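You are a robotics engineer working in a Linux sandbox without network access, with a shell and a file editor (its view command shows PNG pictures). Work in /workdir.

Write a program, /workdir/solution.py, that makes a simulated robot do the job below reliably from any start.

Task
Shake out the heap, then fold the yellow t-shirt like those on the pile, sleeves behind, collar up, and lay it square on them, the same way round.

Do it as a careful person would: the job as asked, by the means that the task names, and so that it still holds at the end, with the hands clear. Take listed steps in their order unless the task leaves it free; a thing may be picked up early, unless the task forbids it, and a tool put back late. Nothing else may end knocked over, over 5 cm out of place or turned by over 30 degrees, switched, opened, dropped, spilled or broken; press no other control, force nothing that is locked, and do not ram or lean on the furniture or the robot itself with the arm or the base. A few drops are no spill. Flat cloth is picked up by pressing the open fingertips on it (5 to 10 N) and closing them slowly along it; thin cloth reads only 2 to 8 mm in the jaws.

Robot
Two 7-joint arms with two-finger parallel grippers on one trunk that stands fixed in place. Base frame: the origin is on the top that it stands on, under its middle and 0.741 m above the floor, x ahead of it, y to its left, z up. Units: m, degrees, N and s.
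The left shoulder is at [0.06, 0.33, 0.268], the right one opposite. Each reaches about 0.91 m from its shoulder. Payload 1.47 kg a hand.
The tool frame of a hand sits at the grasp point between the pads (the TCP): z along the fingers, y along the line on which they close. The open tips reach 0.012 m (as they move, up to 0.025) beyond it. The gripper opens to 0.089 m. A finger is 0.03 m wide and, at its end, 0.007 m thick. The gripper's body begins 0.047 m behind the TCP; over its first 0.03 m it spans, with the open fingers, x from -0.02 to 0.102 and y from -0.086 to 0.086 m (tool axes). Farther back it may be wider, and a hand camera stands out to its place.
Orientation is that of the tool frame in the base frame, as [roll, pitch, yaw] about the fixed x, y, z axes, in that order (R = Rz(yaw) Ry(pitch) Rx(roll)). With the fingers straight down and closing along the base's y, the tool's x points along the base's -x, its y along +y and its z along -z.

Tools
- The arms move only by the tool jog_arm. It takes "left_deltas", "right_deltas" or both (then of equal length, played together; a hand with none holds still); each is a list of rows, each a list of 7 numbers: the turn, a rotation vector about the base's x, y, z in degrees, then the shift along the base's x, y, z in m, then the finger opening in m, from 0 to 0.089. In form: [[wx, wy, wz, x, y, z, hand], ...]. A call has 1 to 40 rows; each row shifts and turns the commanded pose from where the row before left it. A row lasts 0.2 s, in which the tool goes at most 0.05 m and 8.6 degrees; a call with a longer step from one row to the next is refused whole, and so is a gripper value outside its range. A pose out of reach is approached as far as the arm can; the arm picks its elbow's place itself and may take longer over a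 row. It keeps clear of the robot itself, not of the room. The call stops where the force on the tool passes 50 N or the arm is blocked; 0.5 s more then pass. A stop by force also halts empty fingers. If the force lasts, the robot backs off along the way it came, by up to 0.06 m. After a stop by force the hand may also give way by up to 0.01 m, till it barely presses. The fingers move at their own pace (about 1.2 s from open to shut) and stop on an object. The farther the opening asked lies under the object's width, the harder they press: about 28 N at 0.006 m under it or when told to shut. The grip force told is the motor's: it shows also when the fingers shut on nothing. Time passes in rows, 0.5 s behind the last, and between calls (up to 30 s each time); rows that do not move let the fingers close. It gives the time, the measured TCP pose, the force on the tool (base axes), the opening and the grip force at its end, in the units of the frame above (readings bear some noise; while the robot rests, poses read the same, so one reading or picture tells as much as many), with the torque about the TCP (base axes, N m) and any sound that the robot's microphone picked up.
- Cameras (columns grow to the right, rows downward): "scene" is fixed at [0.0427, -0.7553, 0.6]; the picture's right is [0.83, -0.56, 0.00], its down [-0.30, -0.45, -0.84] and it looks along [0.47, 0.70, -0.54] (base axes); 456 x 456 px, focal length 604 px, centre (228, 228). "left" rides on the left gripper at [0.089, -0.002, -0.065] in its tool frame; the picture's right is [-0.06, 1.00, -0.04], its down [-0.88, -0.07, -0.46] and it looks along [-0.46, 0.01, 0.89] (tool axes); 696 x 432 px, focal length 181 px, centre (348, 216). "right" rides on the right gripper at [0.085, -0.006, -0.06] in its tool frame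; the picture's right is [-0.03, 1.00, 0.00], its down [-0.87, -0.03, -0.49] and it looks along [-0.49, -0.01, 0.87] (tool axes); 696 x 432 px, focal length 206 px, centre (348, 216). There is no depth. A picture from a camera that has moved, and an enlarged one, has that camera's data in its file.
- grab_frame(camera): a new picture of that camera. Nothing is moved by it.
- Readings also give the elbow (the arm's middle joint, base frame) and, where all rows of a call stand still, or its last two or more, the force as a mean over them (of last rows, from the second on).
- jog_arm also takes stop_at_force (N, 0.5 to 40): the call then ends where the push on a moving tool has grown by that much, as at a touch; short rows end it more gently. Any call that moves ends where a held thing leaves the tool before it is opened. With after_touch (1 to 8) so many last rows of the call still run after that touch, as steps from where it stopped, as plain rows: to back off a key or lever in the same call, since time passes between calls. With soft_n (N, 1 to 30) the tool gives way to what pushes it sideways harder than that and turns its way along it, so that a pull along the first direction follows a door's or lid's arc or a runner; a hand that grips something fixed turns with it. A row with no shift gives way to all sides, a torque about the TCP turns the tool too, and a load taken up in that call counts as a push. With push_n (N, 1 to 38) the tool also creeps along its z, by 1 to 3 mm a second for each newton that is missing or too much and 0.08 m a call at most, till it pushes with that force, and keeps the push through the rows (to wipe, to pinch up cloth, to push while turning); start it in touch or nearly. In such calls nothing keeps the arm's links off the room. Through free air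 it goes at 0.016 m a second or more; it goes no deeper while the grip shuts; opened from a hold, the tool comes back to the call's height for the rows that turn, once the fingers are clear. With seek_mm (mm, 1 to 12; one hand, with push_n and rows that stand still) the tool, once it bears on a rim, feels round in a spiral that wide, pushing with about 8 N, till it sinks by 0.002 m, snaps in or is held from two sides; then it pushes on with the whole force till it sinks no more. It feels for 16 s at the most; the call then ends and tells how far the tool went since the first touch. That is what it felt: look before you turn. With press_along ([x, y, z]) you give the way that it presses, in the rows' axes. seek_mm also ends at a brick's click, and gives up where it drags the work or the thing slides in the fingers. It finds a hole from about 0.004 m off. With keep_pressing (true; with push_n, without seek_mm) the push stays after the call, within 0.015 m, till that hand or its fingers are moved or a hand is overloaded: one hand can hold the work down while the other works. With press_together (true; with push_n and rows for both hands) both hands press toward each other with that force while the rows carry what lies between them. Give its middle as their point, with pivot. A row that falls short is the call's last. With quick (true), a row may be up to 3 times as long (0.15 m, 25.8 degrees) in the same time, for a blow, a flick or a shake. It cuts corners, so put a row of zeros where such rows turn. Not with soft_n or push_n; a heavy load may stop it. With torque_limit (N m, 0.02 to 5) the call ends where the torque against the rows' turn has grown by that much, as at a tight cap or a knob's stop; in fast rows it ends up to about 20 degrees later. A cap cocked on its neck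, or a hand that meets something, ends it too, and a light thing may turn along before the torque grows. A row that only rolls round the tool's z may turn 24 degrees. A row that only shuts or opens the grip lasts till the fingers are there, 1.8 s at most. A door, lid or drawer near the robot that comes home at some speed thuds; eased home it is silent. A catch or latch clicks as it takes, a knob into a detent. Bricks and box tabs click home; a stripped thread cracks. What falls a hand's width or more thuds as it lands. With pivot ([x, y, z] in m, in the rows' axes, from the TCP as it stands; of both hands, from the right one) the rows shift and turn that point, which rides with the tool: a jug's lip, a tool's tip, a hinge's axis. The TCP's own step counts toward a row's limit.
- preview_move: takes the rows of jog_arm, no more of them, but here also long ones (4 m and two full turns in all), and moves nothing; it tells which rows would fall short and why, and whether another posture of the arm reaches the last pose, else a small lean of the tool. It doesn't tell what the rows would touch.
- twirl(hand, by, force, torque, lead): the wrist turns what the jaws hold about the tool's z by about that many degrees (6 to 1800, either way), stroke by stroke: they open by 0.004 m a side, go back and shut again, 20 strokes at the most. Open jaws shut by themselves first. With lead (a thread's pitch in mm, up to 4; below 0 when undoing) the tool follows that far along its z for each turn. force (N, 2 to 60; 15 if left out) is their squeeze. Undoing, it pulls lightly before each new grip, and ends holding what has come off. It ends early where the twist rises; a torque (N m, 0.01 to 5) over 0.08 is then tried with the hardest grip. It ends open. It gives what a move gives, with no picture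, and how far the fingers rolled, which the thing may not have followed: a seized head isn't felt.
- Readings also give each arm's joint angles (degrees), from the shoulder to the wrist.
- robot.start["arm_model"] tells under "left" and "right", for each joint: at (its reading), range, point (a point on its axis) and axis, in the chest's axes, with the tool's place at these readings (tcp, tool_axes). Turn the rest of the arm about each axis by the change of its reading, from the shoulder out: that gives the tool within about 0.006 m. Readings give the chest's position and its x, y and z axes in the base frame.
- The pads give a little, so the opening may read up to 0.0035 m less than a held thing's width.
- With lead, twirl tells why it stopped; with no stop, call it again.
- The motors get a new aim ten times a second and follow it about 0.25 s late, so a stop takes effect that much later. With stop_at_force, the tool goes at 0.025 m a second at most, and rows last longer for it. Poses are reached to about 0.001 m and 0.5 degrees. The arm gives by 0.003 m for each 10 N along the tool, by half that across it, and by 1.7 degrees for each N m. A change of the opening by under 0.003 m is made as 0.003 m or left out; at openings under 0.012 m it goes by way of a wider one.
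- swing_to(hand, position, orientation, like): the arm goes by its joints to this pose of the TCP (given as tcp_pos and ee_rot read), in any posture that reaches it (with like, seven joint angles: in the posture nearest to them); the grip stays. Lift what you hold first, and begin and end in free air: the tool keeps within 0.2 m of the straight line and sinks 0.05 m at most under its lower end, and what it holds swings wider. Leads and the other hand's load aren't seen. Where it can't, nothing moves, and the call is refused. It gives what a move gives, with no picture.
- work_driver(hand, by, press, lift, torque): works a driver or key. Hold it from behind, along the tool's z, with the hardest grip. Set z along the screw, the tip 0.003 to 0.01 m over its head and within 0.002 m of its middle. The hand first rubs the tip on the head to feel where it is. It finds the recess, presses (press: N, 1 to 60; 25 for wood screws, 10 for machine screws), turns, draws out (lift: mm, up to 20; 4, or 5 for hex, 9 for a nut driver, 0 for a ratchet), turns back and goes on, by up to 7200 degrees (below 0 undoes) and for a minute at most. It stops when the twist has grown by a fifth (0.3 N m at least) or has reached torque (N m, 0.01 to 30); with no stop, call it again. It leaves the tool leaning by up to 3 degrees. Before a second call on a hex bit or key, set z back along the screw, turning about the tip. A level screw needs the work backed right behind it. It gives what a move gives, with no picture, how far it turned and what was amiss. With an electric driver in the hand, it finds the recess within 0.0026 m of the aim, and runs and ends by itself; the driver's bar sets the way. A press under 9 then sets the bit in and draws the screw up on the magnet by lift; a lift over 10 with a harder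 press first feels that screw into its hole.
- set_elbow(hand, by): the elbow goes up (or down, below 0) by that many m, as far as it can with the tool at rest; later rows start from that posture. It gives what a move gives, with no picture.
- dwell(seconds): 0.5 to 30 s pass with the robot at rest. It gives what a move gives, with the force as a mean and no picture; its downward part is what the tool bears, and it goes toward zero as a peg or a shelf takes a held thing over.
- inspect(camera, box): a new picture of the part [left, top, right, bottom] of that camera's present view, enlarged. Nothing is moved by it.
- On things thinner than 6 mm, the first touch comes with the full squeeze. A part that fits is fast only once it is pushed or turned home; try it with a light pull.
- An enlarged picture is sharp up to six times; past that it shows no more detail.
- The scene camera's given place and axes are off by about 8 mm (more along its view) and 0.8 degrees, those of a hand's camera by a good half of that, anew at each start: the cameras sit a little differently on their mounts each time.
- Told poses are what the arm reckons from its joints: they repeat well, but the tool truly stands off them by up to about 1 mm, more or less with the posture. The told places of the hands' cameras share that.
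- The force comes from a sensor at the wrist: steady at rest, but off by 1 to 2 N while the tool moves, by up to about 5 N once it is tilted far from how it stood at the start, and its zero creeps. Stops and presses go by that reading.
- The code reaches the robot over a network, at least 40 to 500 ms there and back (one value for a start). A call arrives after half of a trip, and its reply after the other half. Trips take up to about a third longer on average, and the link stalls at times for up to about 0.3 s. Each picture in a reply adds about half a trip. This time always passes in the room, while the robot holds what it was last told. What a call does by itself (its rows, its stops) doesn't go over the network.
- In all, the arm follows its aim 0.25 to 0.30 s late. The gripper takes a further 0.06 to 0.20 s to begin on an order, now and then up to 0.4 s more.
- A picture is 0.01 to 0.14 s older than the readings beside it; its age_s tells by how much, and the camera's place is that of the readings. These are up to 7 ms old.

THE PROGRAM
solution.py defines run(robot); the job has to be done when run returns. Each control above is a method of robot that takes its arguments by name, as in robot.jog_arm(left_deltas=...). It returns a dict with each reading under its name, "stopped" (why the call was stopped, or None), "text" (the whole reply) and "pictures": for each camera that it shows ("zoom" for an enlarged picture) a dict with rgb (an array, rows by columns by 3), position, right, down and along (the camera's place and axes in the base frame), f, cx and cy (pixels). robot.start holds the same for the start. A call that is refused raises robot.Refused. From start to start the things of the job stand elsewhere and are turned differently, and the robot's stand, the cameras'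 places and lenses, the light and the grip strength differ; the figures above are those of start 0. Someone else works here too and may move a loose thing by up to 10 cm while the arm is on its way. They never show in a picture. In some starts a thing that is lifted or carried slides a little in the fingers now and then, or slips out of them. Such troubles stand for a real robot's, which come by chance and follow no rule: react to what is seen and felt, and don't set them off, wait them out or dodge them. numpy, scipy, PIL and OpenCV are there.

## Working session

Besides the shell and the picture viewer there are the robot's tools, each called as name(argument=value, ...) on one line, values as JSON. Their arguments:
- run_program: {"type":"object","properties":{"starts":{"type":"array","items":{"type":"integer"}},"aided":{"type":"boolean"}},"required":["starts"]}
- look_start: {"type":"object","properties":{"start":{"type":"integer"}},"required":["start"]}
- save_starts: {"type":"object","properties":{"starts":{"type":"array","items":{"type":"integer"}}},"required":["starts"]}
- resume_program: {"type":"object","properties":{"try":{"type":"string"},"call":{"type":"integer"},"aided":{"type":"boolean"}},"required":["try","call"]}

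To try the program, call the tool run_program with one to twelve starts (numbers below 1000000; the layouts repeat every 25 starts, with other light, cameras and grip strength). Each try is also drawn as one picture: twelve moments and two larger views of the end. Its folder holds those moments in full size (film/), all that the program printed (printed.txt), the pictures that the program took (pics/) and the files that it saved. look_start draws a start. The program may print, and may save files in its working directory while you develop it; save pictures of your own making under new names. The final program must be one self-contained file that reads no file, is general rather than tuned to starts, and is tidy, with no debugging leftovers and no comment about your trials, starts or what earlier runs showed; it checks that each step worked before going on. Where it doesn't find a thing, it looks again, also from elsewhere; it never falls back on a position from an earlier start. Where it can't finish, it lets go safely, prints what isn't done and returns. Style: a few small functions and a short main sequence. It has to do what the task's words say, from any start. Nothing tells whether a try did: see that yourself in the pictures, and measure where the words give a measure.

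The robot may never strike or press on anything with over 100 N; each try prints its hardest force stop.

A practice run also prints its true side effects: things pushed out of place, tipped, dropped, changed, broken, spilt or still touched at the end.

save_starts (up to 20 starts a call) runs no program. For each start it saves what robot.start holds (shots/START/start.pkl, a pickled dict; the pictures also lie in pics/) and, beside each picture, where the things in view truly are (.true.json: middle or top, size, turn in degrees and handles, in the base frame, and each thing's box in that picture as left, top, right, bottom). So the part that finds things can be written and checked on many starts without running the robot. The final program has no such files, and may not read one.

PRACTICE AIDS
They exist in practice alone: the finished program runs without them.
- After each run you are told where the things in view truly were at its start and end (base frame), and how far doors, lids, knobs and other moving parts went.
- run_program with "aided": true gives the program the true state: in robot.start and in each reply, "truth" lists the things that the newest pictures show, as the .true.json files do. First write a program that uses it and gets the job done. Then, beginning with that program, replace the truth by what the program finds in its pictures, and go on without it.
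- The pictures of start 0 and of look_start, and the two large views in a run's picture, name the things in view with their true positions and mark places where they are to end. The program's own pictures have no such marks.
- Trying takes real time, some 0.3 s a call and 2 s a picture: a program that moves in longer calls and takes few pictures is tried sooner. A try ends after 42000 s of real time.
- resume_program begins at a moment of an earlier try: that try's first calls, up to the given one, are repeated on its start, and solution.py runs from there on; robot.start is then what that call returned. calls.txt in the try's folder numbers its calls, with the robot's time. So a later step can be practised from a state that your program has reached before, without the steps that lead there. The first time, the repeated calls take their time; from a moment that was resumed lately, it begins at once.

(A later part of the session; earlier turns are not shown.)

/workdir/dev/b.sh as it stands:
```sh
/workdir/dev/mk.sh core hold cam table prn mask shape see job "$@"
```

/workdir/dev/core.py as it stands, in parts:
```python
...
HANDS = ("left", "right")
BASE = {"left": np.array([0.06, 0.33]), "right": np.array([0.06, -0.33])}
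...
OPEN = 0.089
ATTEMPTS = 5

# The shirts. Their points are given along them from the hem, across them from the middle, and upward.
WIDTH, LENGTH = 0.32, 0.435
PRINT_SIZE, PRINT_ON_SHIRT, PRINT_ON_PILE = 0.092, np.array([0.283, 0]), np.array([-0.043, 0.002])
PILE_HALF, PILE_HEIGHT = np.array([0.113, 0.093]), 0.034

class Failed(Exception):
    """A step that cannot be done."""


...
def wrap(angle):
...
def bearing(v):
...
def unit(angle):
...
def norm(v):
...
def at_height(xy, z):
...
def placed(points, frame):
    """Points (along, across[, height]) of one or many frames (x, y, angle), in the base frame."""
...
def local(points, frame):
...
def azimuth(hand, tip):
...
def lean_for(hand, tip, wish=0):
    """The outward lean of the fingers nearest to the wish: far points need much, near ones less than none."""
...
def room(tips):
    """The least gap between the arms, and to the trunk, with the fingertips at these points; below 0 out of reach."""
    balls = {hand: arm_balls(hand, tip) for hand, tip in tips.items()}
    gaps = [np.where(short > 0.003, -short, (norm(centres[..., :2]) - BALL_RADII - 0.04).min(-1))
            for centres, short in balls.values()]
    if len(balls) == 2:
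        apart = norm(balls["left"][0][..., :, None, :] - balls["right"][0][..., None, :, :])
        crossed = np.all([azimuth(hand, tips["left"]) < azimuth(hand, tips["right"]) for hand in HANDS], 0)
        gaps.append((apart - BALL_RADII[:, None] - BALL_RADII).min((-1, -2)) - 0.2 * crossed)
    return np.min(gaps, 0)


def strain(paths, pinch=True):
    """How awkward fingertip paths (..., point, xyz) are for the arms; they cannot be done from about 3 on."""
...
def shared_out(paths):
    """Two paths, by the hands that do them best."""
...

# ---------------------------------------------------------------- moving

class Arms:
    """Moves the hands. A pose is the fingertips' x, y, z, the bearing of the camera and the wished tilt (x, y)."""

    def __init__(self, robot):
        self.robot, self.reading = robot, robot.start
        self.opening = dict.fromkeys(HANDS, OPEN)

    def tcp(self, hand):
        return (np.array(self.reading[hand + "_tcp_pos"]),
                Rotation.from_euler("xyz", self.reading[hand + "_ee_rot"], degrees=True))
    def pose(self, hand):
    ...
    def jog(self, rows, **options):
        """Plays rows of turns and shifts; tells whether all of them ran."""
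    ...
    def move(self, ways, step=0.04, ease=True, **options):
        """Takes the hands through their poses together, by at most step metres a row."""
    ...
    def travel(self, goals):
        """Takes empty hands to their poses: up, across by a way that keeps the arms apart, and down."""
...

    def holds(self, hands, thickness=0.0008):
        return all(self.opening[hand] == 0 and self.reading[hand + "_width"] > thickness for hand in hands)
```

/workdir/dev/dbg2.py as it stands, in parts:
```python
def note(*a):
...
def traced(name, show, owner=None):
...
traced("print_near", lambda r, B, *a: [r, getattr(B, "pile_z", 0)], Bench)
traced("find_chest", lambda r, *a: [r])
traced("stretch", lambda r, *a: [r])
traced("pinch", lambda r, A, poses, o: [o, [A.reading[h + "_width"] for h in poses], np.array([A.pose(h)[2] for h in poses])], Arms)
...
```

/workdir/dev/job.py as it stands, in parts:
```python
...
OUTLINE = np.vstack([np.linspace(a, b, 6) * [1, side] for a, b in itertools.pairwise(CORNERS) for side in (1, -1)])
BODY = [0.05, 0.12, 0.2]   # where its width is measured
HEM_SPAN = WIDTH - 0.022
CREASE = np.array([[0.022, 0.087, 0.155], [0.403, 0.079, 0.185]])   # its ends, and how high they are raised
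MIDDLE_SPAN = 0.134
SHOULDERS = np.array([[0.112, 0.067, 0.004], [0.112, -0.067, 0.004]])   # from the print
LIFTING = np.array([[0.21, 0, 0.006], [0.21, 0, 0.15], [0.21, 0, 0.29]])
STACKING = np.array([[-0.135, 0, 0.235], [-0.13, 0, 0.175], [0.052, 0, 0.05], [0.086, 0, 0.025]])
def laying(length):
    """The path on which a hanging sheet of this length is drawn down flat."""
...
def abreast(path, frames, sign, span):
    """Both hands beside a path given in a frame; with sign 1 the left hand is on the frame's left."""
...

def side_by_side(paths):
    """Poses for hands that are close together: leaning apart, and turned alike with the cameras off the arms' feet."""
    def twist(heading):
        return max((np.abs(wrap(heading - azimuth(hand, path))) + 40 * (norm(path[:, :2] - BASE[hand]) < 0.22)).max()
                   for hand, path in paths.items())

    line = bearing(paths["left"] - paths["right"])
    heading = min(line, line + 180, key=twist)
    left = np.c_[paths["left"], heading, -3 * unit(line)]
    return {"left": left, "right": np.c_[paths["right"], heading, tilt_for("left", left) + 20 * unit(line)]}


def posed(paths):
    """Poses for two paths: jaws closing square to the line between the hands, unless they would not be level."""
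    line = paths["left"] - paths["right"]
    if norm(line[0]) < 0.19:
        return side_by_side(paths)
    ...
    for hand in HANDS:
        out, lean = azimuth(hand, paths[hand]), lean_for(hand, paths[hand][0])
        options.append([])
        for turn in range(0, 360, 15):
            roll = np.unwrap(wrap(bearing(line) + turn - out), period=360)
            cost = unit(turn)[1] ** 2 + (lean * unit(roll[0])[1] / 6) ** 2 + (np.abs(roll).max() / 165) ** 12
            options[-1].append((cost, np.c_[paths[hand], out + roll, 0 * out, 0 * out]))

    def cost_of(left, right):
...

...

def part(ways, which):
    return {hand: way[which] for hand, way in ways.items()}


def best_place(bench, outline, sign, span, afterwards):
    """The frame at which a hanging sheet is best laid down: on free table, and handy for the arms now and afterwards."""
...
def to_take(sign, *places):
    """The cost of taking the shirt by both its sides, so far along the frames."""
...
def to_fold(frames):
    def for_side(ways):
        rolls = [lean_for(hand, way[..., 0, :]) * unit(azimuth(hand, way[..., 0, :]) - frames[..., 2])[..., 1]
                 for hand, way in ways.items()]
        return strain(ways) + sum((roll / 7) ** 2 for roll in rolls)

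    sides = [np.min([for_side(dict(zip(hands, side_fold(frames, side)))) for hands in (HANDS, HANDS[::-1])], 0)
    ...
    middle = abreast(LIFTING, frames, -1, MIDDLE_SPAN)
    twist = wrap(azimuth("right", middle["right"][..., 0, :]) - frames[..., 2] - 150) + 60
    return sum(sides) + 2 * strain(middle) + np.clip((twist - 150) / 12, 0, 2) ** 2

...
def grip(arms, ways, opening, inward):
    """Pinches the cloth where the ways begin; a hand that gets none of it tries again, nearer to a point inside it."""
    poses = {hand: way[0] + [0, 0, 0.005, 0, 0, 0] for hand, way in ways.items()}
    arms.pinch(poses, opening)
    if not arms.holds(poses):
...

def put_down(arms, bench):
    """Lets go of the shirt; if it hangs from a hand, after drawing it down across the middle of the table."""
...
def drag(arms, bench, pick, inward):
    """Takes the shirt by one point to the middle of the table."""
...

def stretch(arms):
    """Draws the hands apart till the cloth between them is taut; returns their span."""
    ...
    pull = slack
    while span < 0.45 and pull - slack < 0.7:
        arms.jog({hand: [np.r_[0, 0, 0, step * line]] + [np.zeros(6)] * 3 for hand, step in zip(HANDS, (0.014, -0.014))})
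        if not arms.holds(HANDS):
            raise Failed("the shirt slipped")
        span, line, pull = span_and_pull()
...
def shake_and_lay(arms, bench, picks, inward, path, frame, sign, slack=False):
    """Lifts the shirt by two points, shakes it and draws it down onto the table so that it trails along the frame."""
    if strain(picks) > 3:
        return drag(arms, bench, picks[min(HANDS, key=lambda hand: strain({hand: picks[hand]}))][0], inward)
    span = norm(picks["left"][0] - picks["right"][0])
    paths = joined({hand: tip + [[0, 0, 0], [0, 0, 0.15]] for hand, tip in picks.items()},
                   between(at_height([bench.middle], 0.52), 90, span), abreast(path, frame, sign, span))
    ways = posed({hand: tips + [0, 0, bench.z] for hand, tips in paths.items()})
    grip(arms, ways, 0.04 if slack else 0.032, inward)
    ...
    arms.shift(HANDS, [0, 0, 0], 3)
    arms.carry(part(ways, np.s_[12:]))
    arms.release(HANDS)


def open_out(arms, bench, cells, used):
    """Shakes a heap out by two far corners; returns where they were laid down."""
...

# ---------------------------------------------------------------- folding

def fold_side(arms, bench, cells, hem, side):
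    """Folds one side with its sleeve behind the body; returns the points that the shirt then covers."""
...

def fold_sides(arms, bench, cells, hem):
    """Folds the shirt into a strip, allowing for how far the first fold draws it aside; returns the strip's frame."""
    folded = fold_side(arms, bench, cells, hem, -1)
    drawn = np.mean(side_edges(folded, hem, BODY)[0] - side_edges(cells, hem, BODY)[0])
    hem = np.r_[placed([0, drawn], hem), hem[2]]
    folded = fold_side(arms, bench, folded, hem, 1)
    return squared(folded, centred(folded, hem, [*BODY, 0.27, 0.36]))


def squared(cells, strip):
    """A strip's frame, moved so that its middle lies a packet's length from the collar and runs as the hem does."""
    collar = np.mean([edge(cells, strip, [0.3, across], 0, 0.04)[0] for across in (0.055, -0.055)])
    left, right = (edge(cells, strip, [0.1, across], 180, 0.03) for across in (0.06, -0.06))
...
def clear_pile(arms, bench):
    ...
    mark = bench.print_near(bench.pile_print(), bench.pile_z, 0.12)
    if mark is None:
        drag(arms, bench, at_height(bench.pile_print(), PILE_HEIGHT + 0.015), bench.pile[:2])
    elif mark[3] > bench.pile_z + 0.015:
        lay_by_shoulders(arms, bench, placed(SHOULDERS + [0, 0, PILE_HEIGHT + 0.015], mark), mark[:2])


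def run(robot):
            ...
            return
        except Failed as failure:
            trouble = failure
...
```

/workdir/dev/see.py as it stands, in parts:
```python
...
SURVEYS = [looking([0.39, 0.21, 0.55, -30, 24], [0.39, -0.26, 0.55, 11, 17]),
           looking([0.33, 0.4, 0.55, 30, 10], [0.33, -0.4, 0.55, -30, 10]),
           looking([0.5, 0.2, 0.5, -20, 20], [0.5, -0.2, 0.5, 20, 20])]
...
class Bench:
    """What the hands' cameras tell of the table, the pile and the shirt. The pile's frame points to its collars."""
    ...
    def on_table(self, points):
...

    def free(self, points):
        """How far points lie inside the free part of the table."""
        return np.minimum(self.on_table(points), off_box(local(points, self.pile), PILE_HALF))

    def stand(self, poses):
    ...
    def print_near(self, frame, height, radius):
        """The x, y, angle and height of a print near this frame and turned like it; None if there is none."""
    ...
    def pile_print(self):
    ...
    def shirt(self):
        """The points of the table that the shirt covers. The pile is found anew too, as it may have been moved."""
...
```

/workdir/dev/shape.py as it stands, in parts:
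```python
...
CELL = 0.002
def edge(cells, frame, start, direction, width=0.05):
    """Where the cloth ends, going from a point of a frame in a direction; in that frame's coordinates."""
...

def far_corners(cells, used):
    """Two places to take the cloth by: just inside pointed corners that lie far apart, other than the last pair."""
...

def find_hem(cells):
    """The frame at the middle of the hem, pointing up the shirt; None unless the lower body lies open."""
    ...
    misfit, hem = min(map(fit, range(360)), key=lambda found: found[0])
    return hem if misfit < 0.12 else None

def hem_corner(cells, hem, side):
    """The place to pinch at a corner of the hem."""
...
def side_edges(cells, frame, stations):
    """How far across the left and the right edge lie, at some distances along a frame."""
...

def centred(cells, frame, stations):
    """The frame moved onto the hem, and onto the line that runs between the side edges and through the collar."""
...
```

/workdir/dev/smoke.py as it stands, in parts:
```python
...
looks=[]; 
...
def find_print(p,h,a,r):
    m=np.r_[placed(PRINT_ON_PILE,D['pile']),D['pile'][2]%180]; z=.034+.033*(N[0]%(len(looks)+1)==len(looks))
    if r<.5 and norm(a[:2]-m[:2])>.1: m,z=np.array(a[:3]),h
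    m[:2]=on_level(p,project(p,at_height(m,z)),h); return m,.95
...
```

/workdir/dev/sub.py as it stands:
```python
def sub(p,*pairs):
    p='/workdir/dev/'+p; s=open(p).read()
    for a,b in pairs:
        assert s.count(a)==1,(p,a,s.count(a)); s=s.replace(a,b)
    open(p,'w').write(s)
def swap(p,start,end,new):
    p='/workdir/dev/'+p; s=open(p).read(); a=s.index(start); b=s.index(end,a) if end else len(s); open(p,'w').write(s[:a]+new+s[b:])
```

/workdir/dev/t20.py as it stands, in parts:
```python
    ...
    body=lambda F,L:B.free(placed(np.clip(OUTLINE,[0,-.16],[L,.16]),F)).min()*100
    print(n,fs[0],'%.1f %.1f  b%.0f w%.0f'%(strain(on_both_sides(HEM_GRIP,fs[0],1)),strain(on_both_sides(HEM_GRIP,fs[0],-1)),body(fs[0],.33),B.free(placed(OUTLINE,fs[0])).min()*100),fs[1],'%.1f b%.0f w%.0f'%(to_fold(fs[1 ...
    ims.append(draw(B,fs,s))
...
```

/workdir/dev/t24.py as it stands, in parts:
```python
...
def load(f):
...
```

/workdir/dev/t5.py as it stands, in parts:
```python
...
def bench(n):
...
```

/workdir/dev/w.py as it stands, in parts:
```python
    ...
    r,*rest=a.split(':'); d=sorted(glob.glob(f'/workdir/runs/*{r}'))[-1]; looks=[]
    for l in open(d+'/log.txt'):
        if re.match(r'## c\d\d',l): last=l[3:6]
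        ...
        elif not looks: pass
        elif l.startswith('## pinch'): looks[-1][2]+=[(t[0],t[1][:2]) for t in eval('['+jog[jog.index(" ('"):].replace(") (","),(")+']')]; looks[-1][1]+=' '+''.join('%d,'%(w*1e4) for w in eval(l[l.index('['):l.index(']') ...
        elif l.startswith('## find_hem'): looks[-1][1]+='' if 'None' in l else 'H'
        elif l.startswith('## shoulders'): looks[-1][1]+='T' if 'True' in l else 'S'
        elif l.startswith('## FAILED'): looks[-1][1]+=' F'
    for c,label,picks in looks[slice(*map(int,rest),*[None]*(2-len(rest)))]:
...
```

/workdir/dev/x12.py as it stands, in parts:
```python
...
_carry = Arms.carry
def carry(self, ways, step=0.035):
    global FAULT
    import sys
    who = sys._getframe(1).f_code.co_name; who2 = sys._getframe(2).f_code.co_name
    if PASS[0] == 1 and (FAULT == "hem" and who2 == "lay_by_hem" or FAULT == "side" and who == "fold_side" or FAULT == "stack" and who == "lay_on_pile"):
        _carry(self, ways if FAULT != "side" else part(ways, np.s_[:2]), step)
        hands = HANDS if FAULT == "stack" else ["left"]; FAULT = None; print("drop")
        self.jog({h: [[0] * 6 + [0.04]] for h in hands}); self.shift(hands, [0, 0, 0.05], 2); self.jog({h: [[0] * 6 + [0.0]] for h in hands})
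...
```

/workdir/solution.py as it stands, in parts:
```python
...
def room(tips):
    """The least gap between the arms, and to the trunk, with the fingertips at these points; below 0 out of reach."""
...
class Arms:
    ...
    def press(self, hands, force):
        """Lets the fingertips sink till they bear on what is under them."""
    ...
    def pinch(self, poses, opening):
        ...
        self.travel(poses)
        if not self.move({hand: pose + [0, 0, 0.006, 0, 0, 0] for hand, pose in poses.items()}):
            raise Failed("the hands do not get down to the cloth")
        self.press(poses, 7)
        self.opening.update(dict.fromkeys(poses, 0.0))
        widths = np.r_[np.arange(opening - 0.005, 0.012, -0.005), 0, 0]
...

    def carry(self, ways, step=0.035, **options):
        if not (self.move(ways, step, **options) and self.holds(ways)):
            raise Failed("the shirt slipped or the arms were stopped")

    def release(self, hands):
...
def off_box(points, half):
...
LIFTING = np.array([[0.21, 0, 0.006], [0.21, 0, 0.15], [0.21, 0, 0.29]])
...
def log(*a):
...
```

View /tmp/a.png

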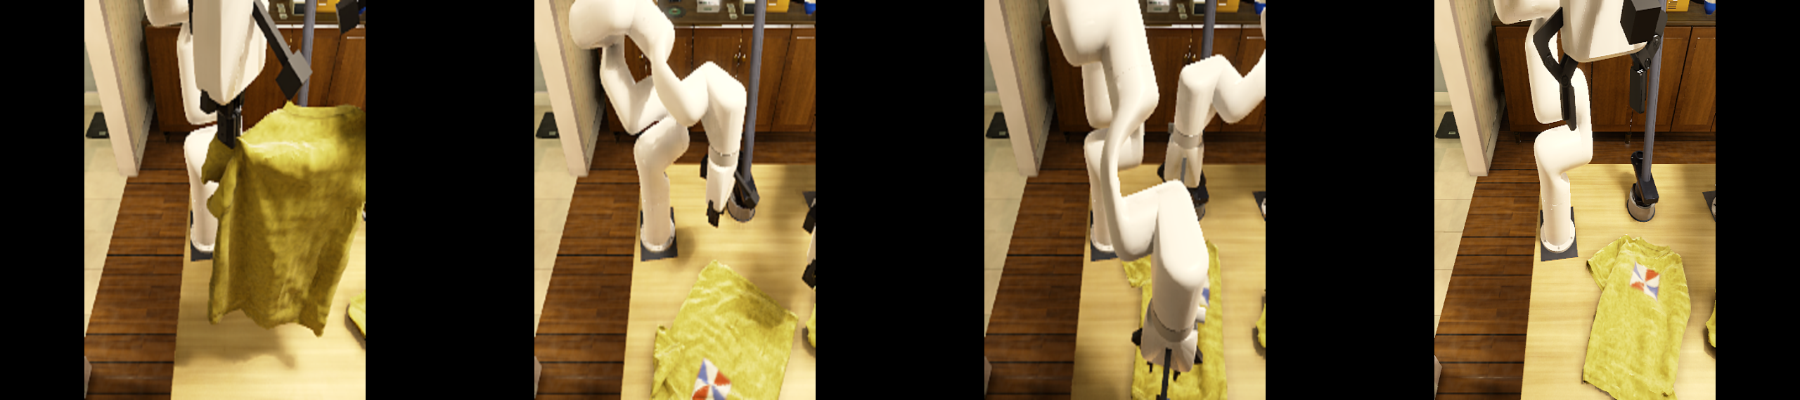

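View /workdir/runs/053_start14/pics/000_scene.png

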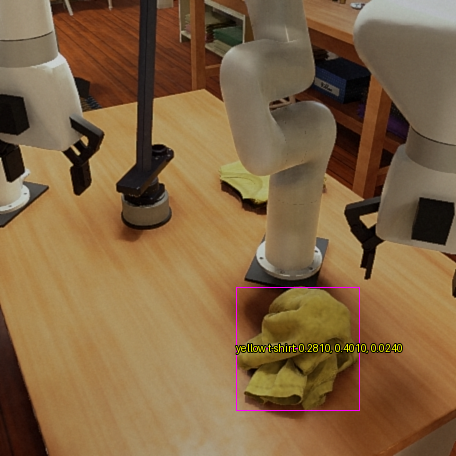

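```bash
cd /workdir/dev
cat > /tmp/ed.py <<'E'
import sys; sys.path.insert(0,'/workdir/dev')
from sub import *
sub('core.py',
('PRINT_SIZE, PRINT_ON_SHIRT, PRINT_ON_PILE = 0.092, np.array([0.283, 0]), np.array([-0.043, 0.002])','PRINT_SIZE, PRINT_ON_PILE = 0.092, np.array([-0.043, 0.002])'),
('''    """A step that cannot be done."""
''','''    """A step that did not work."""


class OutOfReach(Failed):
    """The hands cannot get at the cloth where it lies."""
'''),
('''    """The least gap between the arms, and to the trunk, with the fingertips at these points; below 0 out of reach."""''',
 '''    """The least gap between the arms, to the trunk and to their feet, with the fingertips at these points."""'''),
('''            for centres, short in balls.values()]
''','''            for centres, short in balls.values()]
    gaps += [norm(tip[..., :2] - BASE[hand]) - 0.13 for hand, tip in tips.items()]
'''),
('''    def holds(self, hands, thickness=0.0008):
        return all(self.opening[hand] == 0 and self.reading[hand + "_width"] > thickness for hand in hands)
''','''    def holds(self, hands):
        return all(self.opening[hand] == 0 and self.reading[hand + "_width"] > 0.0008 for hand in hands)

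    def near(self, poses):
        return all(norm(self.pose(hand)[:3] - pose[:3]) < 0.025 for hand, pose in poses.items())
'''),
('''        if not self.move({hand: pose + [0, 0, 0.006, 0, 0, 0] for hand, pose in poses.items()}):
            raise Failed("the hands do not get down to the cloth")
        self.press(poses, 7)
''','''        if self.move(raised(poses, 0.045)):
            self.move(raised(poses, 0.006), ease=False, stop_at_force=12)
            self.press(poses, 7)
        if not self.near(poses):
            raise OutOfReach("the hands do not get down to the cloth")
'''),
('''    def carry(self, ways, step=0.035, **options):
        if not (self.move(ways, step, **options) and self.holds(ways)):
            raise Failed("the shirt slipped or the arms were stopped")
''','''    def carry(self, ways, step=0.035):
        self.move(ways, step)
        if not self.holds(ways):
            raise Failed("the shirt slipped from the fingers")
        if not self.near(part(ways, -1)):
            raise Failed("the arms were stopped")
'''),
('''# ---------------------------------------------------------------- moving

''','''# ---------------------------------------------------------------- moving

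def part(ways, which):
    return {hand: way[which] for hand, way in ways.items()}


def raised(poses, by):
    return {hand: pose + by * (np.arange(pose.shape[-1]) == 2) for hand, pose in poses.items()}


'''))
swap('shape.py','def far_corners','def find_hem','''def far_corners(cells, trail):
    """Two places to take the cloth by, just inside pointed corners that lie far apart.

    If the cloth was laid down trailing toward some bearing, the first is the corner that hung lowest."""
    rim = cells[spatial.ConvexHull(cells).vertices]
    distances = norm(rim[:, None] - cells)
    blunt = 0.25 * (distances < 0.04).sum(1) * CELL ** 2 / (np.pi * 0.04 ** 2)
    lowest = 0 if trail is None else 5 * rim @ unit(trail)
    merit = norm(rim[:, None] - rim) - blunt + (lowest - blunt)[:, None]
    return np.array([cells[distances[k] < 0.038].mean(0) for k in np.unravel_index(merit.argmax(), merit.shape)])


''')
sub('shape.py',('return hem if misfit < 0.12 else None','return hem if misfit < (0.25 if len(cells) * CELL ** 2 > 0.78 * WIDTH * LENGTH else 0.15) else None'))
sub('job.py',
('CREASE = np.array([[0.022, 0.087, 0.155], [0.403, 0.079, 0.185]])','CREASE = np.array([[0.022, 0.083, 0.155], [0.403, 0.075, 0.185]])'),
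('MIDDLE_SPAN = 0.134\nSHOULDERS = np.array([[0.112, 0.067, 0.004], [0.112, -0.067, 0.004]])   # from the print\n','MIDDLE_SPAN = 0.13\n'),
('''def side_by_side(paths):
    """Poses for hands that are close together: leaning apart, and turned alike with the cameras off the arms' feet."""
    def twist(heading):
        return max((np.abs(wrap(heading - azimuth(hand, path))) + 40 * (norm(path[:, :2] - BASE[hand]) < 0.22)).max()
                   for hand, path in paths.items())

    line = bearing(paths["left"] - paths["right"])
    heading = min(line, line + 180, key=twist)
''','''def twist(hand, path, heading):
    """How far the wrist must turn on a path; it counts more where that takes the camera to the arm's foot."""
    roll = np.unwrap(wrap(heading - azimuth(hand, path)), period=360)
    return (np.abs(roll) + 40 * (norm(path[:, :2] - BASE[hand]) < 0.22)).max()


def side_by_side(paths):
    """Poses for hands that are close together: turned alike and leaning apart."""
    line = bearing(paths["left"] - paths["right"])
    heading = min(line, line + 180, key=lambda heading: max(twist(hand, paths[hand], heading) for hand in HANDS))
'''),
('''        out, lean = azimuth(hand, paths[hand]), lean_for(hand, paths[hand][0])
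        options.append([])
        for turn in range(0, 360, 15):
            roll = np.unwrap(wrap(bearing(line) + turn - out), period=360)
            cost = unit(turn)[1] ** 2 + (lean * unit(roll[0])[1] / 6) ** 2 + (np.abs(roll).max() / 165) ** 12
            options[-1].append((cost, np.c_[paths[hand], out + roll, 0 * out, 0 * out]))
''','''        path = paths[hand]
        options.append([])
        for turn in range(0, 360, 15):
            heading = bearing(line) + turn
            cost = unit(turn)[1] ** 2 + (cant(hand, path[0], heading[0]) / 6) ** 2
            cost += (twist(hand, path, heading) / 165) ** 12
            options[-1].append((cost, np.c_[path, heading, 0 * path[:, :2]]))
'''),
('def twist(hand, path, heading):','''def cant(hand, tip, heading):
    """How far from level the jaws close, with the lean that the arm needs there."""
    return lean_for(hand, tip) * unit(heading - azimuth(hand, tip))[..., 1]


def twist(hand, path, heading):'''),
('''    def for_side(ways):
        rolls = [lean_for(hand, way[..., 0, :]) * unit(azimuth(hand, way[..., 0, :]) - frames[..., 2])[..., 1]
                 for hand, way in ways.items()]
        return strain(ways) + sum((roll / 7) ** 2 for roll in rolls)
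''','''    """The cost of folding both sides of a shirt that lies at these frames, and of lifting it by its middle."""
    def for_side(paths):
        return strain(paths) + sum((cant(hand, paths[hand][..., 0, :], frames[..., 2]) / 7) ** 2 for hand in HANDS)
'''),
('''    twist = wrap(azimuth("right", middle["right"][..., 0, :]) - frames[..., 2] - 150) + 60
    return sum(sides) + 2 * strain(middle) + np.clip((twist - 150) / 12, 0, 2) ** 2''',
'''    overturned = wrap(azimuth("right", middle["right"][..., 0, :]) - frames[..., 2] - 150) - 90
    return sum(sides) + 2 * strain(middle) + np.clip(overturned / 12, 0, 2) ** 2'''),
('''def part(ways, which):
    return {hand: way[which] for hand, way in ways.items()}


''',''),
('''    poses = {hand: way[0] + [0, 0, 0.005, 0, 0, 0] for hand, way in ways.items()}
''','''    poses = raised(part(ways, 0), 0.005)
'''),
('raise Failed("the shirt slipped")','raise Failed("the shirt slipped from the fingers")'),
('while span < 0.45 and','while span < 0.43 and'),
('''    if strain(picks) > 3:
        return drag(arms, bench, picks[min(HANDS, key=lambda hand: strain({hand: picks[hand]}))][0], inward)
''','''    if bench.hindrance(picks) > 3:
        raise OutOfReach("the shirt lies too near to the pile or the robot, or too far")
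'''),
('posed({hand: tips + [0, 0, bench.z] for hand, tips in paths.items()})','posed(raised(paths, bench.z))'),
)
swap('job.py','def put_down','def stretch','''def draw_down(arms, bench, hand):
    """Lets the shirt hang from one hand and draws it down across the middle of the table."""
    side = np.sign(BASE[hand][1])
    path = np.vstack([at_height(arms.pose(hand), 0.4),
                      at_height(bench.middle, bench.z) + [[0, -0.12 * side, 0.5], [0, 0.16 * side, 0.04]]])
    poses = np.c_[path, azimuth(hand, path), 0 * path[:, :2]]
    arms.travel({**SURVEYS[1], hand: poses[0]})
    arms.move({hand: poses[1:]})
    arms.release([hand])


def put_down(arms, bench):
    """Lets go of the shirt without dropping it."""
    for hand, other in (HANDS[::-1], HANDS):
        if arms.holds([hand]) and arms.pose(hand)[2] > 0.1:
            arms.release([other])
            return draw_down(arms, bench, hand)
    return arms.release(HANDS)


def fetch(arms, bench, points):
    """Takes the shirt to the middle of the table, by the handiest of these points."""
    middle = points.mean(0)
    costs = {hand: bench.hindrance({hand: points[:, None]}) + 5 * norm(points - middle) for hand in HANDS}
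    hand = min(HANDS, key=lambda hand: costs[hand].min())
    pick = points[costs[hand].argmin()] + [0, 0, bench.z]
    arms.travel(SURVEYS[1])
    grip(arms, {hand: [np.r_[pick, azimuth(hand, pick), 0, 0]]}, 0.04, middle[:2])
    draw_down(arms, bench, hand)


''')
swap('job.py','def open_out','# ---------------------------------------------------------------- folding','''def open_out(arms, bench, cells, trail):
    """Shakes a heap out by two far corners."""
    picks = shared_out(at_height(far_corners(cells, trail), 0)[:, None])
    length = 0.3 if trail is None else 0.36
    outline = np.vstack([np.clip(OUTLINE, [0, -0.17], [length, 0.17]), [[0, 0.22], [0, -0.22]]])
    frame = best_place(bench, outline, -1, 0.42, to_take(1, 0.275))
    return shake_and_lay(arms, bench, picks, cells.mean(0), laying(length + 0.02), frame, -1, slack=True)


def lay_by_hem(arms, bench, cells, hem, turn_over):
    """Shakes the shirt by its hem and lays it down for folding, or first so that the hands can change corners."""
    picks = {sign: {hand: hem_corner(cells, hem, side * sign)[None] for hand, side in zip(HANDS, (1, -1))}
             for sign in (1, -1)}
    taken = 1 if strain(picks[-1]) > max(1.2, strain(picks[1])) else -1
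    sign = -taken if turn_over else taken
    length, afterwards = (LENGTH, to_fold) if sign == -1 else (0.28, to_take(-1, 0.01))
    frame = best_place(bench, np.minimum(OUTLINE, length), sign, HEM_SPAN, afterwards)
    return shake_and_lay(arms, bench, picks[taken], cells.mean(0), laying(length), frame, sign)


def lay_by_shoulders(arms, bench, cells, hem):
    """Shakes the shirt by its shoulders, so that a hem that is tucked under falls open."""
    picks = {hand: placed([[edge(cells, hem, [0.2, across], 0, 0.03)[0] - 0.016, across, 0]], hem)
             for hand, across in zip(HANDS, (-0.13, 0.13))}
    frame = best_place(bench, [LENGTH, 0] - OUTLINE, 1, 0.26, to_take(1, 0.02, LENGTH - 0.03))
    return shake_and_lay(arms, bench, picks, cells.mean(0), laying(LENGTH), frame, 1)


def spread_out(arms, bench):
    """Shakes the shirt out till it lies flat and face up where it can be folded; returns its points and its hem."""
    trail, near_misses = None, 0
    for _ in range(SHAKES):
        cells = bench.shirt()
        hem = find_hem(cells)
        length, width = (0, 0) if hem is None else openness(cells, hem)
        try:
            if hem is None:
                trail = open_out(arms, bench, cells, trail)
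            elif length < 0.8 or to_fold(hem) > 5:
                trail = lay_by_hem(arms, bench, cells, hem, turn_over=False)
            elif (mark := bench.print_near(np.r_[cells.mean(0), hem[2]], bench.z + 0.004, 0.11)) is None:
                trail = lay_by_hem(arms, bench, cells, hem, turn_over=True)
            elif length < 0.88 or local(mark, hem)[0] < LENGTH / 2 or near_misses % 3 == 2 and width < 0.93:
                trail, near_misses = lay_by_shoulders(arms, bench, cells, hem), near_misses + 1
            elif min(length + 0.04, width) < 0.955 - 0.015 * min(near_misses, 2):
                trail, near_misses = lay_by_hem(arms, bench, cells, hem, turn_over=False), near_misses + 1
            else:
                return cells, centred(cells, hem, BODY)
        except OutOfReach:
            fetch(arms, bench, at_height(cells[::50], 0))
    raise Failed("the shirt does not come to lie flat")


''')
sub('job.py',('''    arms.carry(part(ways, np.s_[12:]))
    arms.release(HANDS)
''','''    arms.carry(part(ways, np.s_[12:]))
    arms.release(HANDS)
    return frame[2]
'''),
('''    """Lifts the shirt by two points, shakes it and draws it down onto the table so that it trails along the frame."""''',
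 '''    """Lifts the shirt by two points, shakes it and draws it down along a frame; returns the bearing of its trail."""'''),
('''BODY = [0.05, 0.12, 0.2]   # where its width is measured
''',''))
sub('core.py',('ATTEMPTS = 5\n','ATTEMPTS, SHAKES = 5, 12\n'),('WIDTH, LENGTH = 0.32, 0.435\n','WIDTH, LENGTH = 0.32, 0.435\nBODY = [0.05, 0.12, 0.2]   # where the width is measured\n'))
sub('shape.py',('def centred(','''def openness(cells, hem):
    """What parts of the shirt's length and width lie spread out."""
    length = min(edge(cells, hem, [0.2, across], 0, 0.03)[0] for across in (0.08, -0.08))
    left, right = side_edges(cells, hem, BODY)
    return length / LENGTH, (left - right).min() / WIDTH


def centred('''))
swap('job.py','def fold_sides','def squared','''def fold_sides(arms, bench, cells, hem):
    """Folds the shirt into a strip and returns its frame. The second fold allows for how the first came out."""
    folded = fold_side(arms, bench, cells, hem, -1)
    left, right = side_edges(folded, hem, BODY).mean(1)
    drawn = left - side_edges(cells, hem, BODY)[0].mean()
    wider = np.clip(0.6 * (0.238 - (left - right)), -0.005, 0.006)
    hem = np.r_[placed([0, drawn + wider], hem), hem[2]]
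    folded = fold_side(arms, bench, folded, hem, 1)
    return squared(folded, centred(folded, hem, [*BODY, 0.27, 0.36]))


''')
sub('job.py',('''    if mark is None:
        drag(arms, bench, at_height(bench.pile_print(), PILE_HEIGHT + 0.015), bench.pile[:2])
    elif mark[3] > bench.pile_z + 0.015:
        lay_by_shoulders(arms, bench, placed(SHOULDERS + [0, 0, PILE_HEIGHT + 0.015], mark), mark[:2])
''','''    if mark is None or mark[3] > bench.pile_z + 0.015:
        fetch(arms, bench, at_height([bench.pile_print() if mark is None else mark], PILE_HEIGHT + 0.02))
'''),('except Failed as failure:','except (Failed, robot.Refused) as failure:'))
sub('see.py',('''    def free(self, points):
        """How far points lie inside the free part of the table."""
        return np.minimum(self.on_table(points), off_box(local(points, self.pile), PILE_HALF))
''','''    def off_pile(self, points):
        return off_box(local(points, self.pile), PILE_HALF)

    def free(self, points):
        """How far points lie inside the free part of the table."""
        return np.minimum(self.on_table(points), self.off_pile(points))

    def hindrance(self, picks):
        """The strain of pinching at these points; more than the arms can do where a finger would meet the pile."""
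        return strain(picks) + 3 * sum(self.off_pile(pick[..., 0, :]) < 0.035 for pick in picks.values())
'''))
sub('dbg2.py',('traced("find_chest", lambda r, *a: [r])\n','''for _n in ("open_out", "lay_by_hem", "lay_by_shoulders", "fetch", "fold_side", "lay_on_pile"):
    def _g(*a, _f=globals()[_n], **k): note("step", _f.__name__, k); return _f(*a, **k)
    globals()[_n] = _g
'''))
sub('w.py',("        elif l.startswith('## shoulders'): looks[-1][1]+='T' if 'True' in l else 'S'\n","        elif l.startswith('## step'): looks[-1][1]+='T' if 'True' in l else 'S' if 'shoul' in l else ' D' if 'fetch' in l else ''\n"))
E
python3 /tmp/ed.py && cd .. && dev/b.sh && python3 dev/lint.py && python3 dev/smoke.py 047_start552 | tail -3
cat > /tmp/q.py <<'E'
import sys,glob,re,pickle; sys.path.insert(0,'/workdir')
import os; os.chdir('/tmp')
from solution import *
for d in sorted(glob.glob('/workdir/runs/05[012]_*')+glob.glob('/workdir/runs/04[78]_*')):
    B=Bench.__new__(Bench); vars(B).update(pickle.load(open(d+'/d.pkl','rb'))['bench']); out=[]
    for l in open(d+'/log.txt'):
        if l.startswith('jog'): jog=l
        if l.startswith('## pinch') and len(out)<5:
            T=eval('['+jog[jog.index(" ('"):].replace(") (","),(")+']'); p={h:np.array([t[1][:3]]) for t in T for h in HANDS if h[0]==t[0]}
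            out.append('%d/%.1f'%(100*min(B.off_pile(v[0]) for v in p.values()),strain(p)))
    print(d[-3:],*out,end=' | ')
E
python3 /tmp/q.py
```

```text
Traceback (most recent call last):
  File "/tmp/ed.py", line 3, in <module>
    sub('core.py',
    ~~~^^^^^^^^^^^
  File "/workdir/dev/sub.py", line 4, in sub
    assert s.count(a)==1,(p,a,s.count(a)); s=s.replace(a,b)
           ^^^^^^^^^^^^^
AssertionError: ('/workdir/dev/core.py', '        if not self.move({hand: pose + [0, 0, 0.006, 0, 0, 0] for hand, pose in poses.items()}):\n            raise Failed("the hands do not get down to the cloth")\n        self.press(poses, 7)\n', 0)
Traceback (most recent call last):
  File "/tmp/q.py", line 10, in <module>
    out.append('%d/%.1f'%(100*min(B.off_pile(v[0]) for v in p.values()),strain(p)))
                              ~~~^^^^^^^^^^^^^^^^^^^^^^^^^^^^^^^^^^^^^^
  File "/tmp/q.py", line 10, in <genexpr>
    out.append('%d/%.1f'%(100*min(B.off_pile(v[0]) for v in p.values()),strain(p)))
                                  ^^^^^^^^^^
AttributeError: 'Bench' object has no attribute 'off_pile'
```

```bash
cd /workdir/dev; grep -n -A3 "if not self.move({hand: pose" core.py | cat -A | cut -c1-160; diff core.py core_052.py && echo same
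```

```text
same
```

```bash
cd /workdir/dev; cat hold.py | head -8; cat core.py hold.py > /tmp/c.py; cp /tmp/c.py core.py; cp core.py core_052.py; : > hold.py; python3 /tmp/ed.py 2>&1 | tail -2 && cd .. && dev/b.sh && python3 dev/lint.py && python3 dev/smoke.py 047_start552 2>&1| tail -3; python3 /tmp/q.py
```

```text
    def press(self, hands, force):
        """Lets the fingertips sink till they bear on what is under them."""
        for rows in (3, 4, 6, 10, 10):
            self.shift(hands, [0, 0, 0], rows, push_n=force)
            if all(self.reading[hand + "_wrist_force"][2] > 0.6 * force for hand in hands):
                break

unused local elbow in arm_balls
unused local .0 in genexpr
unused local which in part
unused local by in raised
unused local first in jog
unused local step in move
unused local turn in move
unused local .0 in genexpr
unused local way in travel
unused local by in shift
unused local rows in shift
unused local .0 in genexpr
unused local .0 in genexpr
unused local .0 in genexpr
unused local height in find_cloth
unused local inside in find_cloth
unused local cloth in sorted_by_hue
unused local wood in sorted_by_hue
unused local cells in side_edges
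unused local frame in side_edges
unused local stations in side_edges
unused local side in side_edges
unused local .0 in genexpr
unused local .0 in genexpr
unused local .0 in genexpr
unused local point in stand_round
unused local height in stand_round
unused local heading in stand_round
unused local .0 in genexpr
unused local frames in side_fold
unused local side in side_fold
unused local swing in side_fold
unused local .0 in genexpr
unused local .0 in genexpr
unused local for_side in to_fold
unused local side in to_fold
unused local .0 in genexpr
unused local .0 in genexpr
unused local hem in lay_by_hem
unused local hem in lay_by_shoulders
unused local .0 in genexpr
unused ['run']
unused methods []
long [239, 291, 304, 338, 432, 665, 703, 714, 789, 790, 881]
The shirt is not folded and on the pile: the shirt or the pile is not to be seen
smoke done [29]
552 25/7.0 11/0.0 13/0.0 25/0.2 12/1.2 | 553 26/0.0 9/0.1 40/0.4 41/0.5 4/0.0 | 557 23/0.0 14/0.0 13/0.0 26/0.4 10/1.4 | 563 23/0.0 11/0.5 21/0.0 34/0.0 20/1.3 | 566 29/0.0 20/0.3 8/0.0 8/0.0 11/0.0 | 573 27/0.1 7/0.1 5/0.0 17/0.0 22/1.2 | 550 28/0.0 13/0.2 7/0.0 11/0.0 26/1.5 | 556 36/0.7 7/0.0 9/0.0 22/0.0 15/1.2 | 558 32/0.8 5/0.1 4/0.0 9/0.0 21/1.2 | 560 31/0.0 7/0.1 5/0.0 11/0.0 22/1.3 | 571 30/0.1 11/0.0 5/0.0 6/0.0 22/1.2 | 577 25/7.6 12/0.0 13/0.0 25/0.1 11/1.2 | 575 28/0.0 13/0.2 5/0.0 12/0.0 23/8.4 | 582 23/0.0 14/0.0 13/0.0 25/0.4 10/1.4 | 583 32/0.9 7/0.1 5/0.0 10/0.0 22/7.9 | 585 31/0.0 9/0.2 5/0.0 12/0.0 22/7.9 | 596 30/0.1 9/0.1 7/0.0 9/0.0 25/1.4 | 598 27/0.1 12/0.1 4/0.0 17/0.0 21/1.4 | 578 26/0.0 10/0.0 8/0.0 17/0.0 22/1.2 | 581 36/0.7 7/0.0 9/0.0 23/0.0 16/1.1 | 588 23/0.0 12/0.4 21/0.0 33/0.0 19/1.0 | 591 29/0.0 9/0.0 3/0.0 8/0.0 21/1.3 | 600 28/0.0 14/0.2 6/0.0 13/0.0 22/1.2 | 652 26/8.2 15/0.0 19/0.0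 30/0.1 11/1.3 | 701 30/0.0 9/0.1 5/0.0 12/0.0 22/1.2 | 704 18/0.0 11/0.1 3/0.0 9/0.0 20/0.9 | 705 27/0.0 13/0.2 41/2.7 41/2.7 41/2.6 | 709 37/0.6 9/0.1 9/0.0 24/0.0 18/1.3 | 711 37/0.0 9/0.1 6/0.0 13/0.0 23/1.4 | 712 25/0.0 8/0.1 5/0.0 16/0.0 24/1.2 | 715 37/0.6 8/0.1 6/0.0 15/0.0 22/1.1 | 717 24/0.0 10/0.2 6/0.0 15/0.0 24/1.2 | 718 27/0.0 10/0.2 6/0.0 9/0.0 23/1.2 | 719 34/0.0 9/0.1 5/0.0 14/0.0 23/1.2 | 720 22/0.0 7/0.0 14/0.0 28/0.0 14/1.2 | 722 36/1.6 4/0.1 12/0.0 26/0.0 13/1.2 | 
```

```bash
cd /workdir; sed -i 's/m,z=np.array(a\[:3\]),h/m,z=np.r_[placed([.06,0],a[:3]),a[2]],h/' dev/smoke.py; sed -i "/unused local/d" dev/lint.py; python3 dev/smoke.py 047_start552 2>&1| tail -3; for s in 047_start552 051_start652 052_start722; do grep -m1 -B4 "^## pinch" runs/$s/log.txt | cut -c1-300 | sed -n '2p;5p'; done
```

```text
smoke done [5]
jog 3 {'push_n': 7} 14s t=38.9 ('l', [0.315, -0.198, 0.006, 34.4, 0.113, -0.165], [-0.5, 0.0, 2.8], 0.0395, [63, 36, 1, 99, -1, 43, 99]) ('r', [0.18, -0.354, 0.006, -10.618, -19.738, 3.798], [1.0, 0.4, 4.3], 0.04, [-13, -26, 3, 178, 2, 48, -1])
## pinch 0.04 [0.0068, 0.0031] [0.006, 0.007]
jog 3 {'push_n': 7} 16s t=51.7 ('l', [0.315, -0.193, 0.004, 34.3, -0.248, -0.169], [-0.4, 0.6, 2.8], 0.0396, [63, 36, 1, 100, 0, 42, 98]) ('r', [0.177, -0.351, 0.006, -10.5, -20.157, 3.736], [0.2, 0.3, 6.3], 0.0399, [-20, -27, 14, 179, 9, 48, -6])
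## pinch 0.04 [0.0069, 0.0036] [0.004, 0.007]
jog 3 {'push_n': 7} 23s t=62.5 ('l', [0.371, -0.307, 0.004, 14.7, 0.127, -0.484], [0.0, 0.8, 1.9], 0.0405, [64, 64, -1, 50, 1, 64, 78]) ('r', [0.186, -0.409, 0.004, -30.537, -11.995, 7.417], [0.1, -0.1, 0.7], 0.0405, [-8, -29, -33, 178, -24, 44, 14])
## pinch 0.04 [0.0061, 0.0047] [0.004, 0.004]
```

```bash
cd /workdir; python3 - <<'E'
import sys; sys.path.insert(0,'/workdir/dev')
from sub import *
sub('core.py',('BASE[hand]) - 0.13 for hand, tip','BASE[hand]) - 0.09 for hand, tip'))
sub('see.py',('< 0.035 for pick','< 0.025 for pick'))
E
sed -n '/^def best_place/,/^def to_fold/p' dev/job.py; sed -n '/^def shake_and_lay/,/^def open_out/p' dev/job.py; cat dev/t29.py
```

```text
def best_place(bench, outline, sign, span, afterwards):
    """The frame at which a hanging sheet is best laid down: on free table, and handy for the arms now and afterwards."""
    frames = np.stack(np.meshgrid(np.arange(0.1, 0.66, 0.015), np.arange(-0.5, 0.5, 0.015), np.arange(-180, 180, 7.5)), -1)
    frames = frames[bench.free(frames[..., :2]) > min(0.12, bench.free(bench.middle) / 2)]
    length = outline[:, 0].max()
    frames[:, :2] -= length / 2 * unit(frames[:, 2])

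    def cramped(frames):
        body = bench.free(placed(np.clip(outline, [0, -WIDTH / 2], [length, WIDTH / 2]), frames)).min(-1)
        whole = bench.free(placed(outline, frames)).min(-1)
        return (np.minimum(body - 0.03, 0) / 0.025) ** 2 + (np.minimum(whole - 0.015, 0) / 0.06) ** 2

    cost = np.zeros(len(frames))
    for term in (cramped, lambda frames: strain(abreast(laying(length), frames, sign, span), pinch=False), afterwards):
        hopeful = cost < cost.min() + 2
        frames, cost = frames[hopeful], cost[hopeful] + term(frames[hopeful])
    return frames[cost.argmin()]


def to_take(sign, *places):
    """The cost of taking the shirt by both its sides, so far along the frames."""
    return lambda frames: sum(5 * strain(abreast([[along, 0, 0]], frames, sign, HEM_SPAN)) for along in places)


def to_fold(frames):
def shake_and_lay(arms, bench, picks, inward, path, frame, sign, slack=False):
    """Lifts the shirt by two points, shakes it and draws it down along a frame; returns the bearing of its trail."""
    if bench.hindrance(picks) > 3:
        raise OutOfReach("the shirt lies too near to the pile or the robot, or too far")
    span = norm(picks["left"][0] - picks["right"][0])
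    paths = joined({hand: tip + [[0, 0, 0], [0, 0, 0.15]] for hand, tip in picks.items()},
                   between(at_height([bench.middle], 0.52), 90, span), abreast(path, frame, sign, span))
    ways = posed(raised(paths, bench.z))
    grip(arms, ways, 0.04 if slack else 0.032, inward)
    bench.felt(min(arms.pose(hand)[2] for hand in HANDS))
    arms.carry(part(ways, np.s_[1:7]), 0.045)
    if slack:
        apart = (paths["left"] - paths["right"]) * (stretch(arms) / span - 1) / 2
        ways["left"][:, :3] += apart
        ways["right"][:, :3] -= apart
    arms.jog(dict.fromkeys(HANDS, [[0, 0, 0, 0, 0, up] for up in (-0.07, 0, 0.07, 0) * 2]), quick=True)
    arms.carry(part(ways, np.s_[7:12]))
    arms.shift(HANDS, [0, 0, 0], 3)
    arms.carry(part(ways, np.s_[12:]))
    arms.release(HANDS)
    return frame[2]


def open_out(arms, bench, cells, trail):
from t20 import *
T=lambda a,F,s: abreast([[a,0,0]],np.array(F),s,.298)
print([(room(T(.011,F,-1))[0].round(3),strain(T(.011,F,-1)).round(2)) for F in ([.272,-.025,306],[.272,-.034,307],[.287,-.014,304],[.293,.066,294],[.522,-.377,133],[.314,-.027,317])])
ims=[]
for n in sorted(LAY):
    if n==14: continue
    B=bench(n); s=f'{n:2d}'
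    O=np.vstack([np.clip(OUTLINE,[0,-.17],[.3,.17]),[[0,.22],[0,-.22]]]); F=best_place(B,O,-1,.42,to_take(1,.275)); w=abreast(laying(.32),F,-1,.42)
    H=np.r_[placed([.285,-.015],F),F[2]+183]
    s+=f" {F} r{room(T(.011,H,-1))[0]*1000:.0f},{room(w).min()*100:.0f} b{B.free(placed(np.clip(O,[0,-.16],[1,.16]),F)).min()*100:.0f} w{B.free(placed(O,F)).min()*100:.0f} l{lean_for('left',w['left'])[-1]:.0f},{lean_for('right',w['right']).min():.0f}"
    G=best_place(B,OUTLINE,-1,.298,to_fold); w=abreast(laying(LENGTH),G,-1,.298)
    s+=f" | {G} {to_fold(G):.1f} r{room(w).min()*100:.0f},{room(abreast(LIFTING,G,-1,MIDDLE_SPAN)).min()*1000:.0f} b{B.free(placed(np.clip(OUTLINE,[0,-.16],[1,.16]),G)).min()*100:.0f} l{lean_for('left',w['left'])[-1]:.0f}"
    print(' '.join(s.split()))
```

```bash
cd /workdir; python3 - <<'E'
import sys; sys.path.insert(0,'/workdir/dev')
from sub import *
sub('see.py',('''        """The strain of pinching at these points; more than the arms can do where a finger would meet the pile."""
        return strain(picks) + 3 * sum(self.off_pile(pick[..., 0, :]) < 0.025 for pick in picks.values())
''','''        """The strain of pinching at these points, and more where a finger may meet the pile."""
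        gap = np.min([self.off_pile(pick[..., 0, :]) for pick in picks.values()], 0)
        return strain(picks) + np.clip((0.07 - gap) / 0.036, 0, 2) ** 4
'''))
sub('job.py',('def to_take(sign, *places):','def to_take(bench, sign, *places):'),
('''    return lambda frames: sum(5 * strain(abreast([[along, 0, 0]], frames, sign, HEM_SPAN)) for along in places)''',
'''    return lambda frames: sum(5 * bench.hindrance(abreast([[along, 0, 0]], frames, sign, HEM_SPAN)) for along in places)'''),
('to_take(1, 0.275)','to_take(bench, 1, 0.275)'),('to_take(-1, 0.01)','to_take(bench, -1, 0.01)'),('to_take(1, 0.02,','to_take(bench, 1, 0.02,'))
E
dev/b.sh; cat > dev/t33.py <<'E'
import sys,glob,re,pickle; sys.path.insert(0,'/workdir')
import os; os.chdir('/tmp')
from solution import *
done=set()
for d in sorted(glob.glob('/workdir/runs/05[012]_*'))[::-1]:
    n=int(d[-3:])%25
    if n in done: continue
    done.add(n); B=Bench.__new__(Bench); vars(B).update(pickle.load(open(d+'/d.pkl','rb'))['bench'])
    old=[np.array(eval(l[l.index('['):l.index(']')+1])) for l in open(d+'/log.txt') if l.startswith('## best_place')]
    O=np.vstack([np.clip(OUTLINE,[0,-.17],[.3,.17]),[[0,.22],[0,-.22]]]); F=best_place(B,O,-1,.42,to_take(B,1,.275)); G=best_place(B,OUTLINE,-1,.298,to_fold)
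    f=lambda v:np.round(v*[1000,1000,1]).astype(int).tolist()
    print(n,f(F-old[0]),'b%.0f w%.0f'%(100*B.free(placed(np.clip(O,[0,-.16],[1,.16]),F)).min(),100*B.free(placed(O,F)).min()),f(G-old[1]),'edge %.0f pile %.0f'%(1000*B.on_table(placed([[0,.16],[0,-.16]],G)).min(),1000*B.off_pile(placed(OUTLINE,G)).min()))
E
timeout 560 python3 dev/t33.py
```

```text
22 [0, -15, 0] b4 w4 [0, 0, 0] edge 45 pile 9
20 [54, -25, 15] b4 w2 [15, 15, 0] edge 33 pile -4
19 [0, 0, 0] b3 w3 [75, 369, -285] edge 27 pile 10
18 [0, 0, 0] b4 w4 [0, 0, 0] edge 28 pile 26
17 [0, 0, 0] b3 w3 [0, 0, 0] edge 39 pile 23
15 [15, 0, 0] b4 w3 [0, 0, 0] edge 93 pile 32
12 [0, 0, 0] b3 w3 [0, 0, 0] edge 26 pile 30
11 [0, -15, 0] b4 w3 [0, 0, 0] edge 38 pile 33
9 [0, 15, 0] b2 w2 [-43, -111, -22] edge 86 pile 30
5 [0, 0, 0] b3 w2 [0, 0, 0] edge -2 pile 0
4 [0, 0, 0] b4 w3 [0, 0, 0] edge -2 pile 7
1 [0, 0, 0] b4 w4 [0, 0, 0] edge 19 pile 26
2 [0, 0, 0] b3 w-1 [-30, 30, 0] edge 40 pile 12
0 [0, 0, 0] b3 w2 [0, 0, 0] edge 22 pile 25
16 [56, -45, 30] b3 w2 [0, 0, 0] edge 10 pile 7
13 [0, 0, 0] b3 w1 [0, 0, 0] edge 26 pile 70
6 [19, -26, 8] b4 w2 [0, 0, 0] edge 21 pile 5
3 [0, 0, 0] b4 w2 [15, 15, 0] edge 22 pile 27
23 [0, 0, 0] b3 w3 [15, 0, 0] edge 21 pile 16
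21 [0, 0, 0] b3 w3 [0, 0, 0] edge 34 pile 27
10 [21, 0, 15] b6 w6 [0, 0, 0] edge 28 pile 31
8 [0, 0, 0] b4 w4 [0, 0, 0] edge 101 pile 19
7 [0, 0, 0] b2 w2 [26, 244, 45] edge 69 pile -10
```

```bash
cd /workdir; cat > /tmp/q.py <<'E'
import sys,glob,re,pickle; sys.path.insert(0,'/workdir')
import os; os.chdir('/tmp')
from solution import *
R={}
for d in sorted(glob.glob('/workdir/runs/05[012]_*')+glob.glob('/workdir/runs/04[78]_*')):
    G=[np.array(eval(l[l.index('['):l.index(']')+1])) for l in open(d+'/log.txt') if l.startswith('## best_place to_fold')][0]
    R.setdefault(int(d[-3:])%25,[]).append('%d(%.1f)'%(G[2]%360,to_fold(G)))
print(*['%d: %s;'%(n,' '.join(v)) for n,v in sorted(R.items())])
for d,G in (('052_start719',[.645,.069,217.5]),('052_start719',[.57,-.30,142.5])):
    G=np.array(G); print(to_fold(G),strain(abreast(laying(LENGTH),G,-1,.298),pinch=False),room(abreast(LIFTING,G,-1,.13)))
E
python3 /tmp/q.py
```

```text
0: 127(3.9) 142(2.0) 142(2.1); 1: 135(2.0); 2: 172(2.3) 172(2.3) 172(2.3); 3: 142(2.3) 150(2.1); 4: 127(2.5); 5: 135(2.0); 6: 135(2.2) 135(2.2); 7: 180(3.2) 180(3.2); 8: 135(2.1) 135(2.1); 9: 172(2.1); 10: 142(2.0) 142(2.0); 11: 157(2.0); 12: 135(2.1); 13: 217(2.0) 217(2.0); 15: 150(2.0); 16: 142(2.9) 157(2.0); 17: 135(2.0); 18: 142(2.0); 19: 142(2.0); 20: 172(2.0); 21: 150(2.0) 150(2.0); 22: 150(2.0); 23: 135(2.1) 135(2.3);
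2.0000275829742975 0.0811918560934755 [0.02 0.02 0.02]
2.016315738839444 0.06480747566482312 [0.02 0.02 0.02]
```

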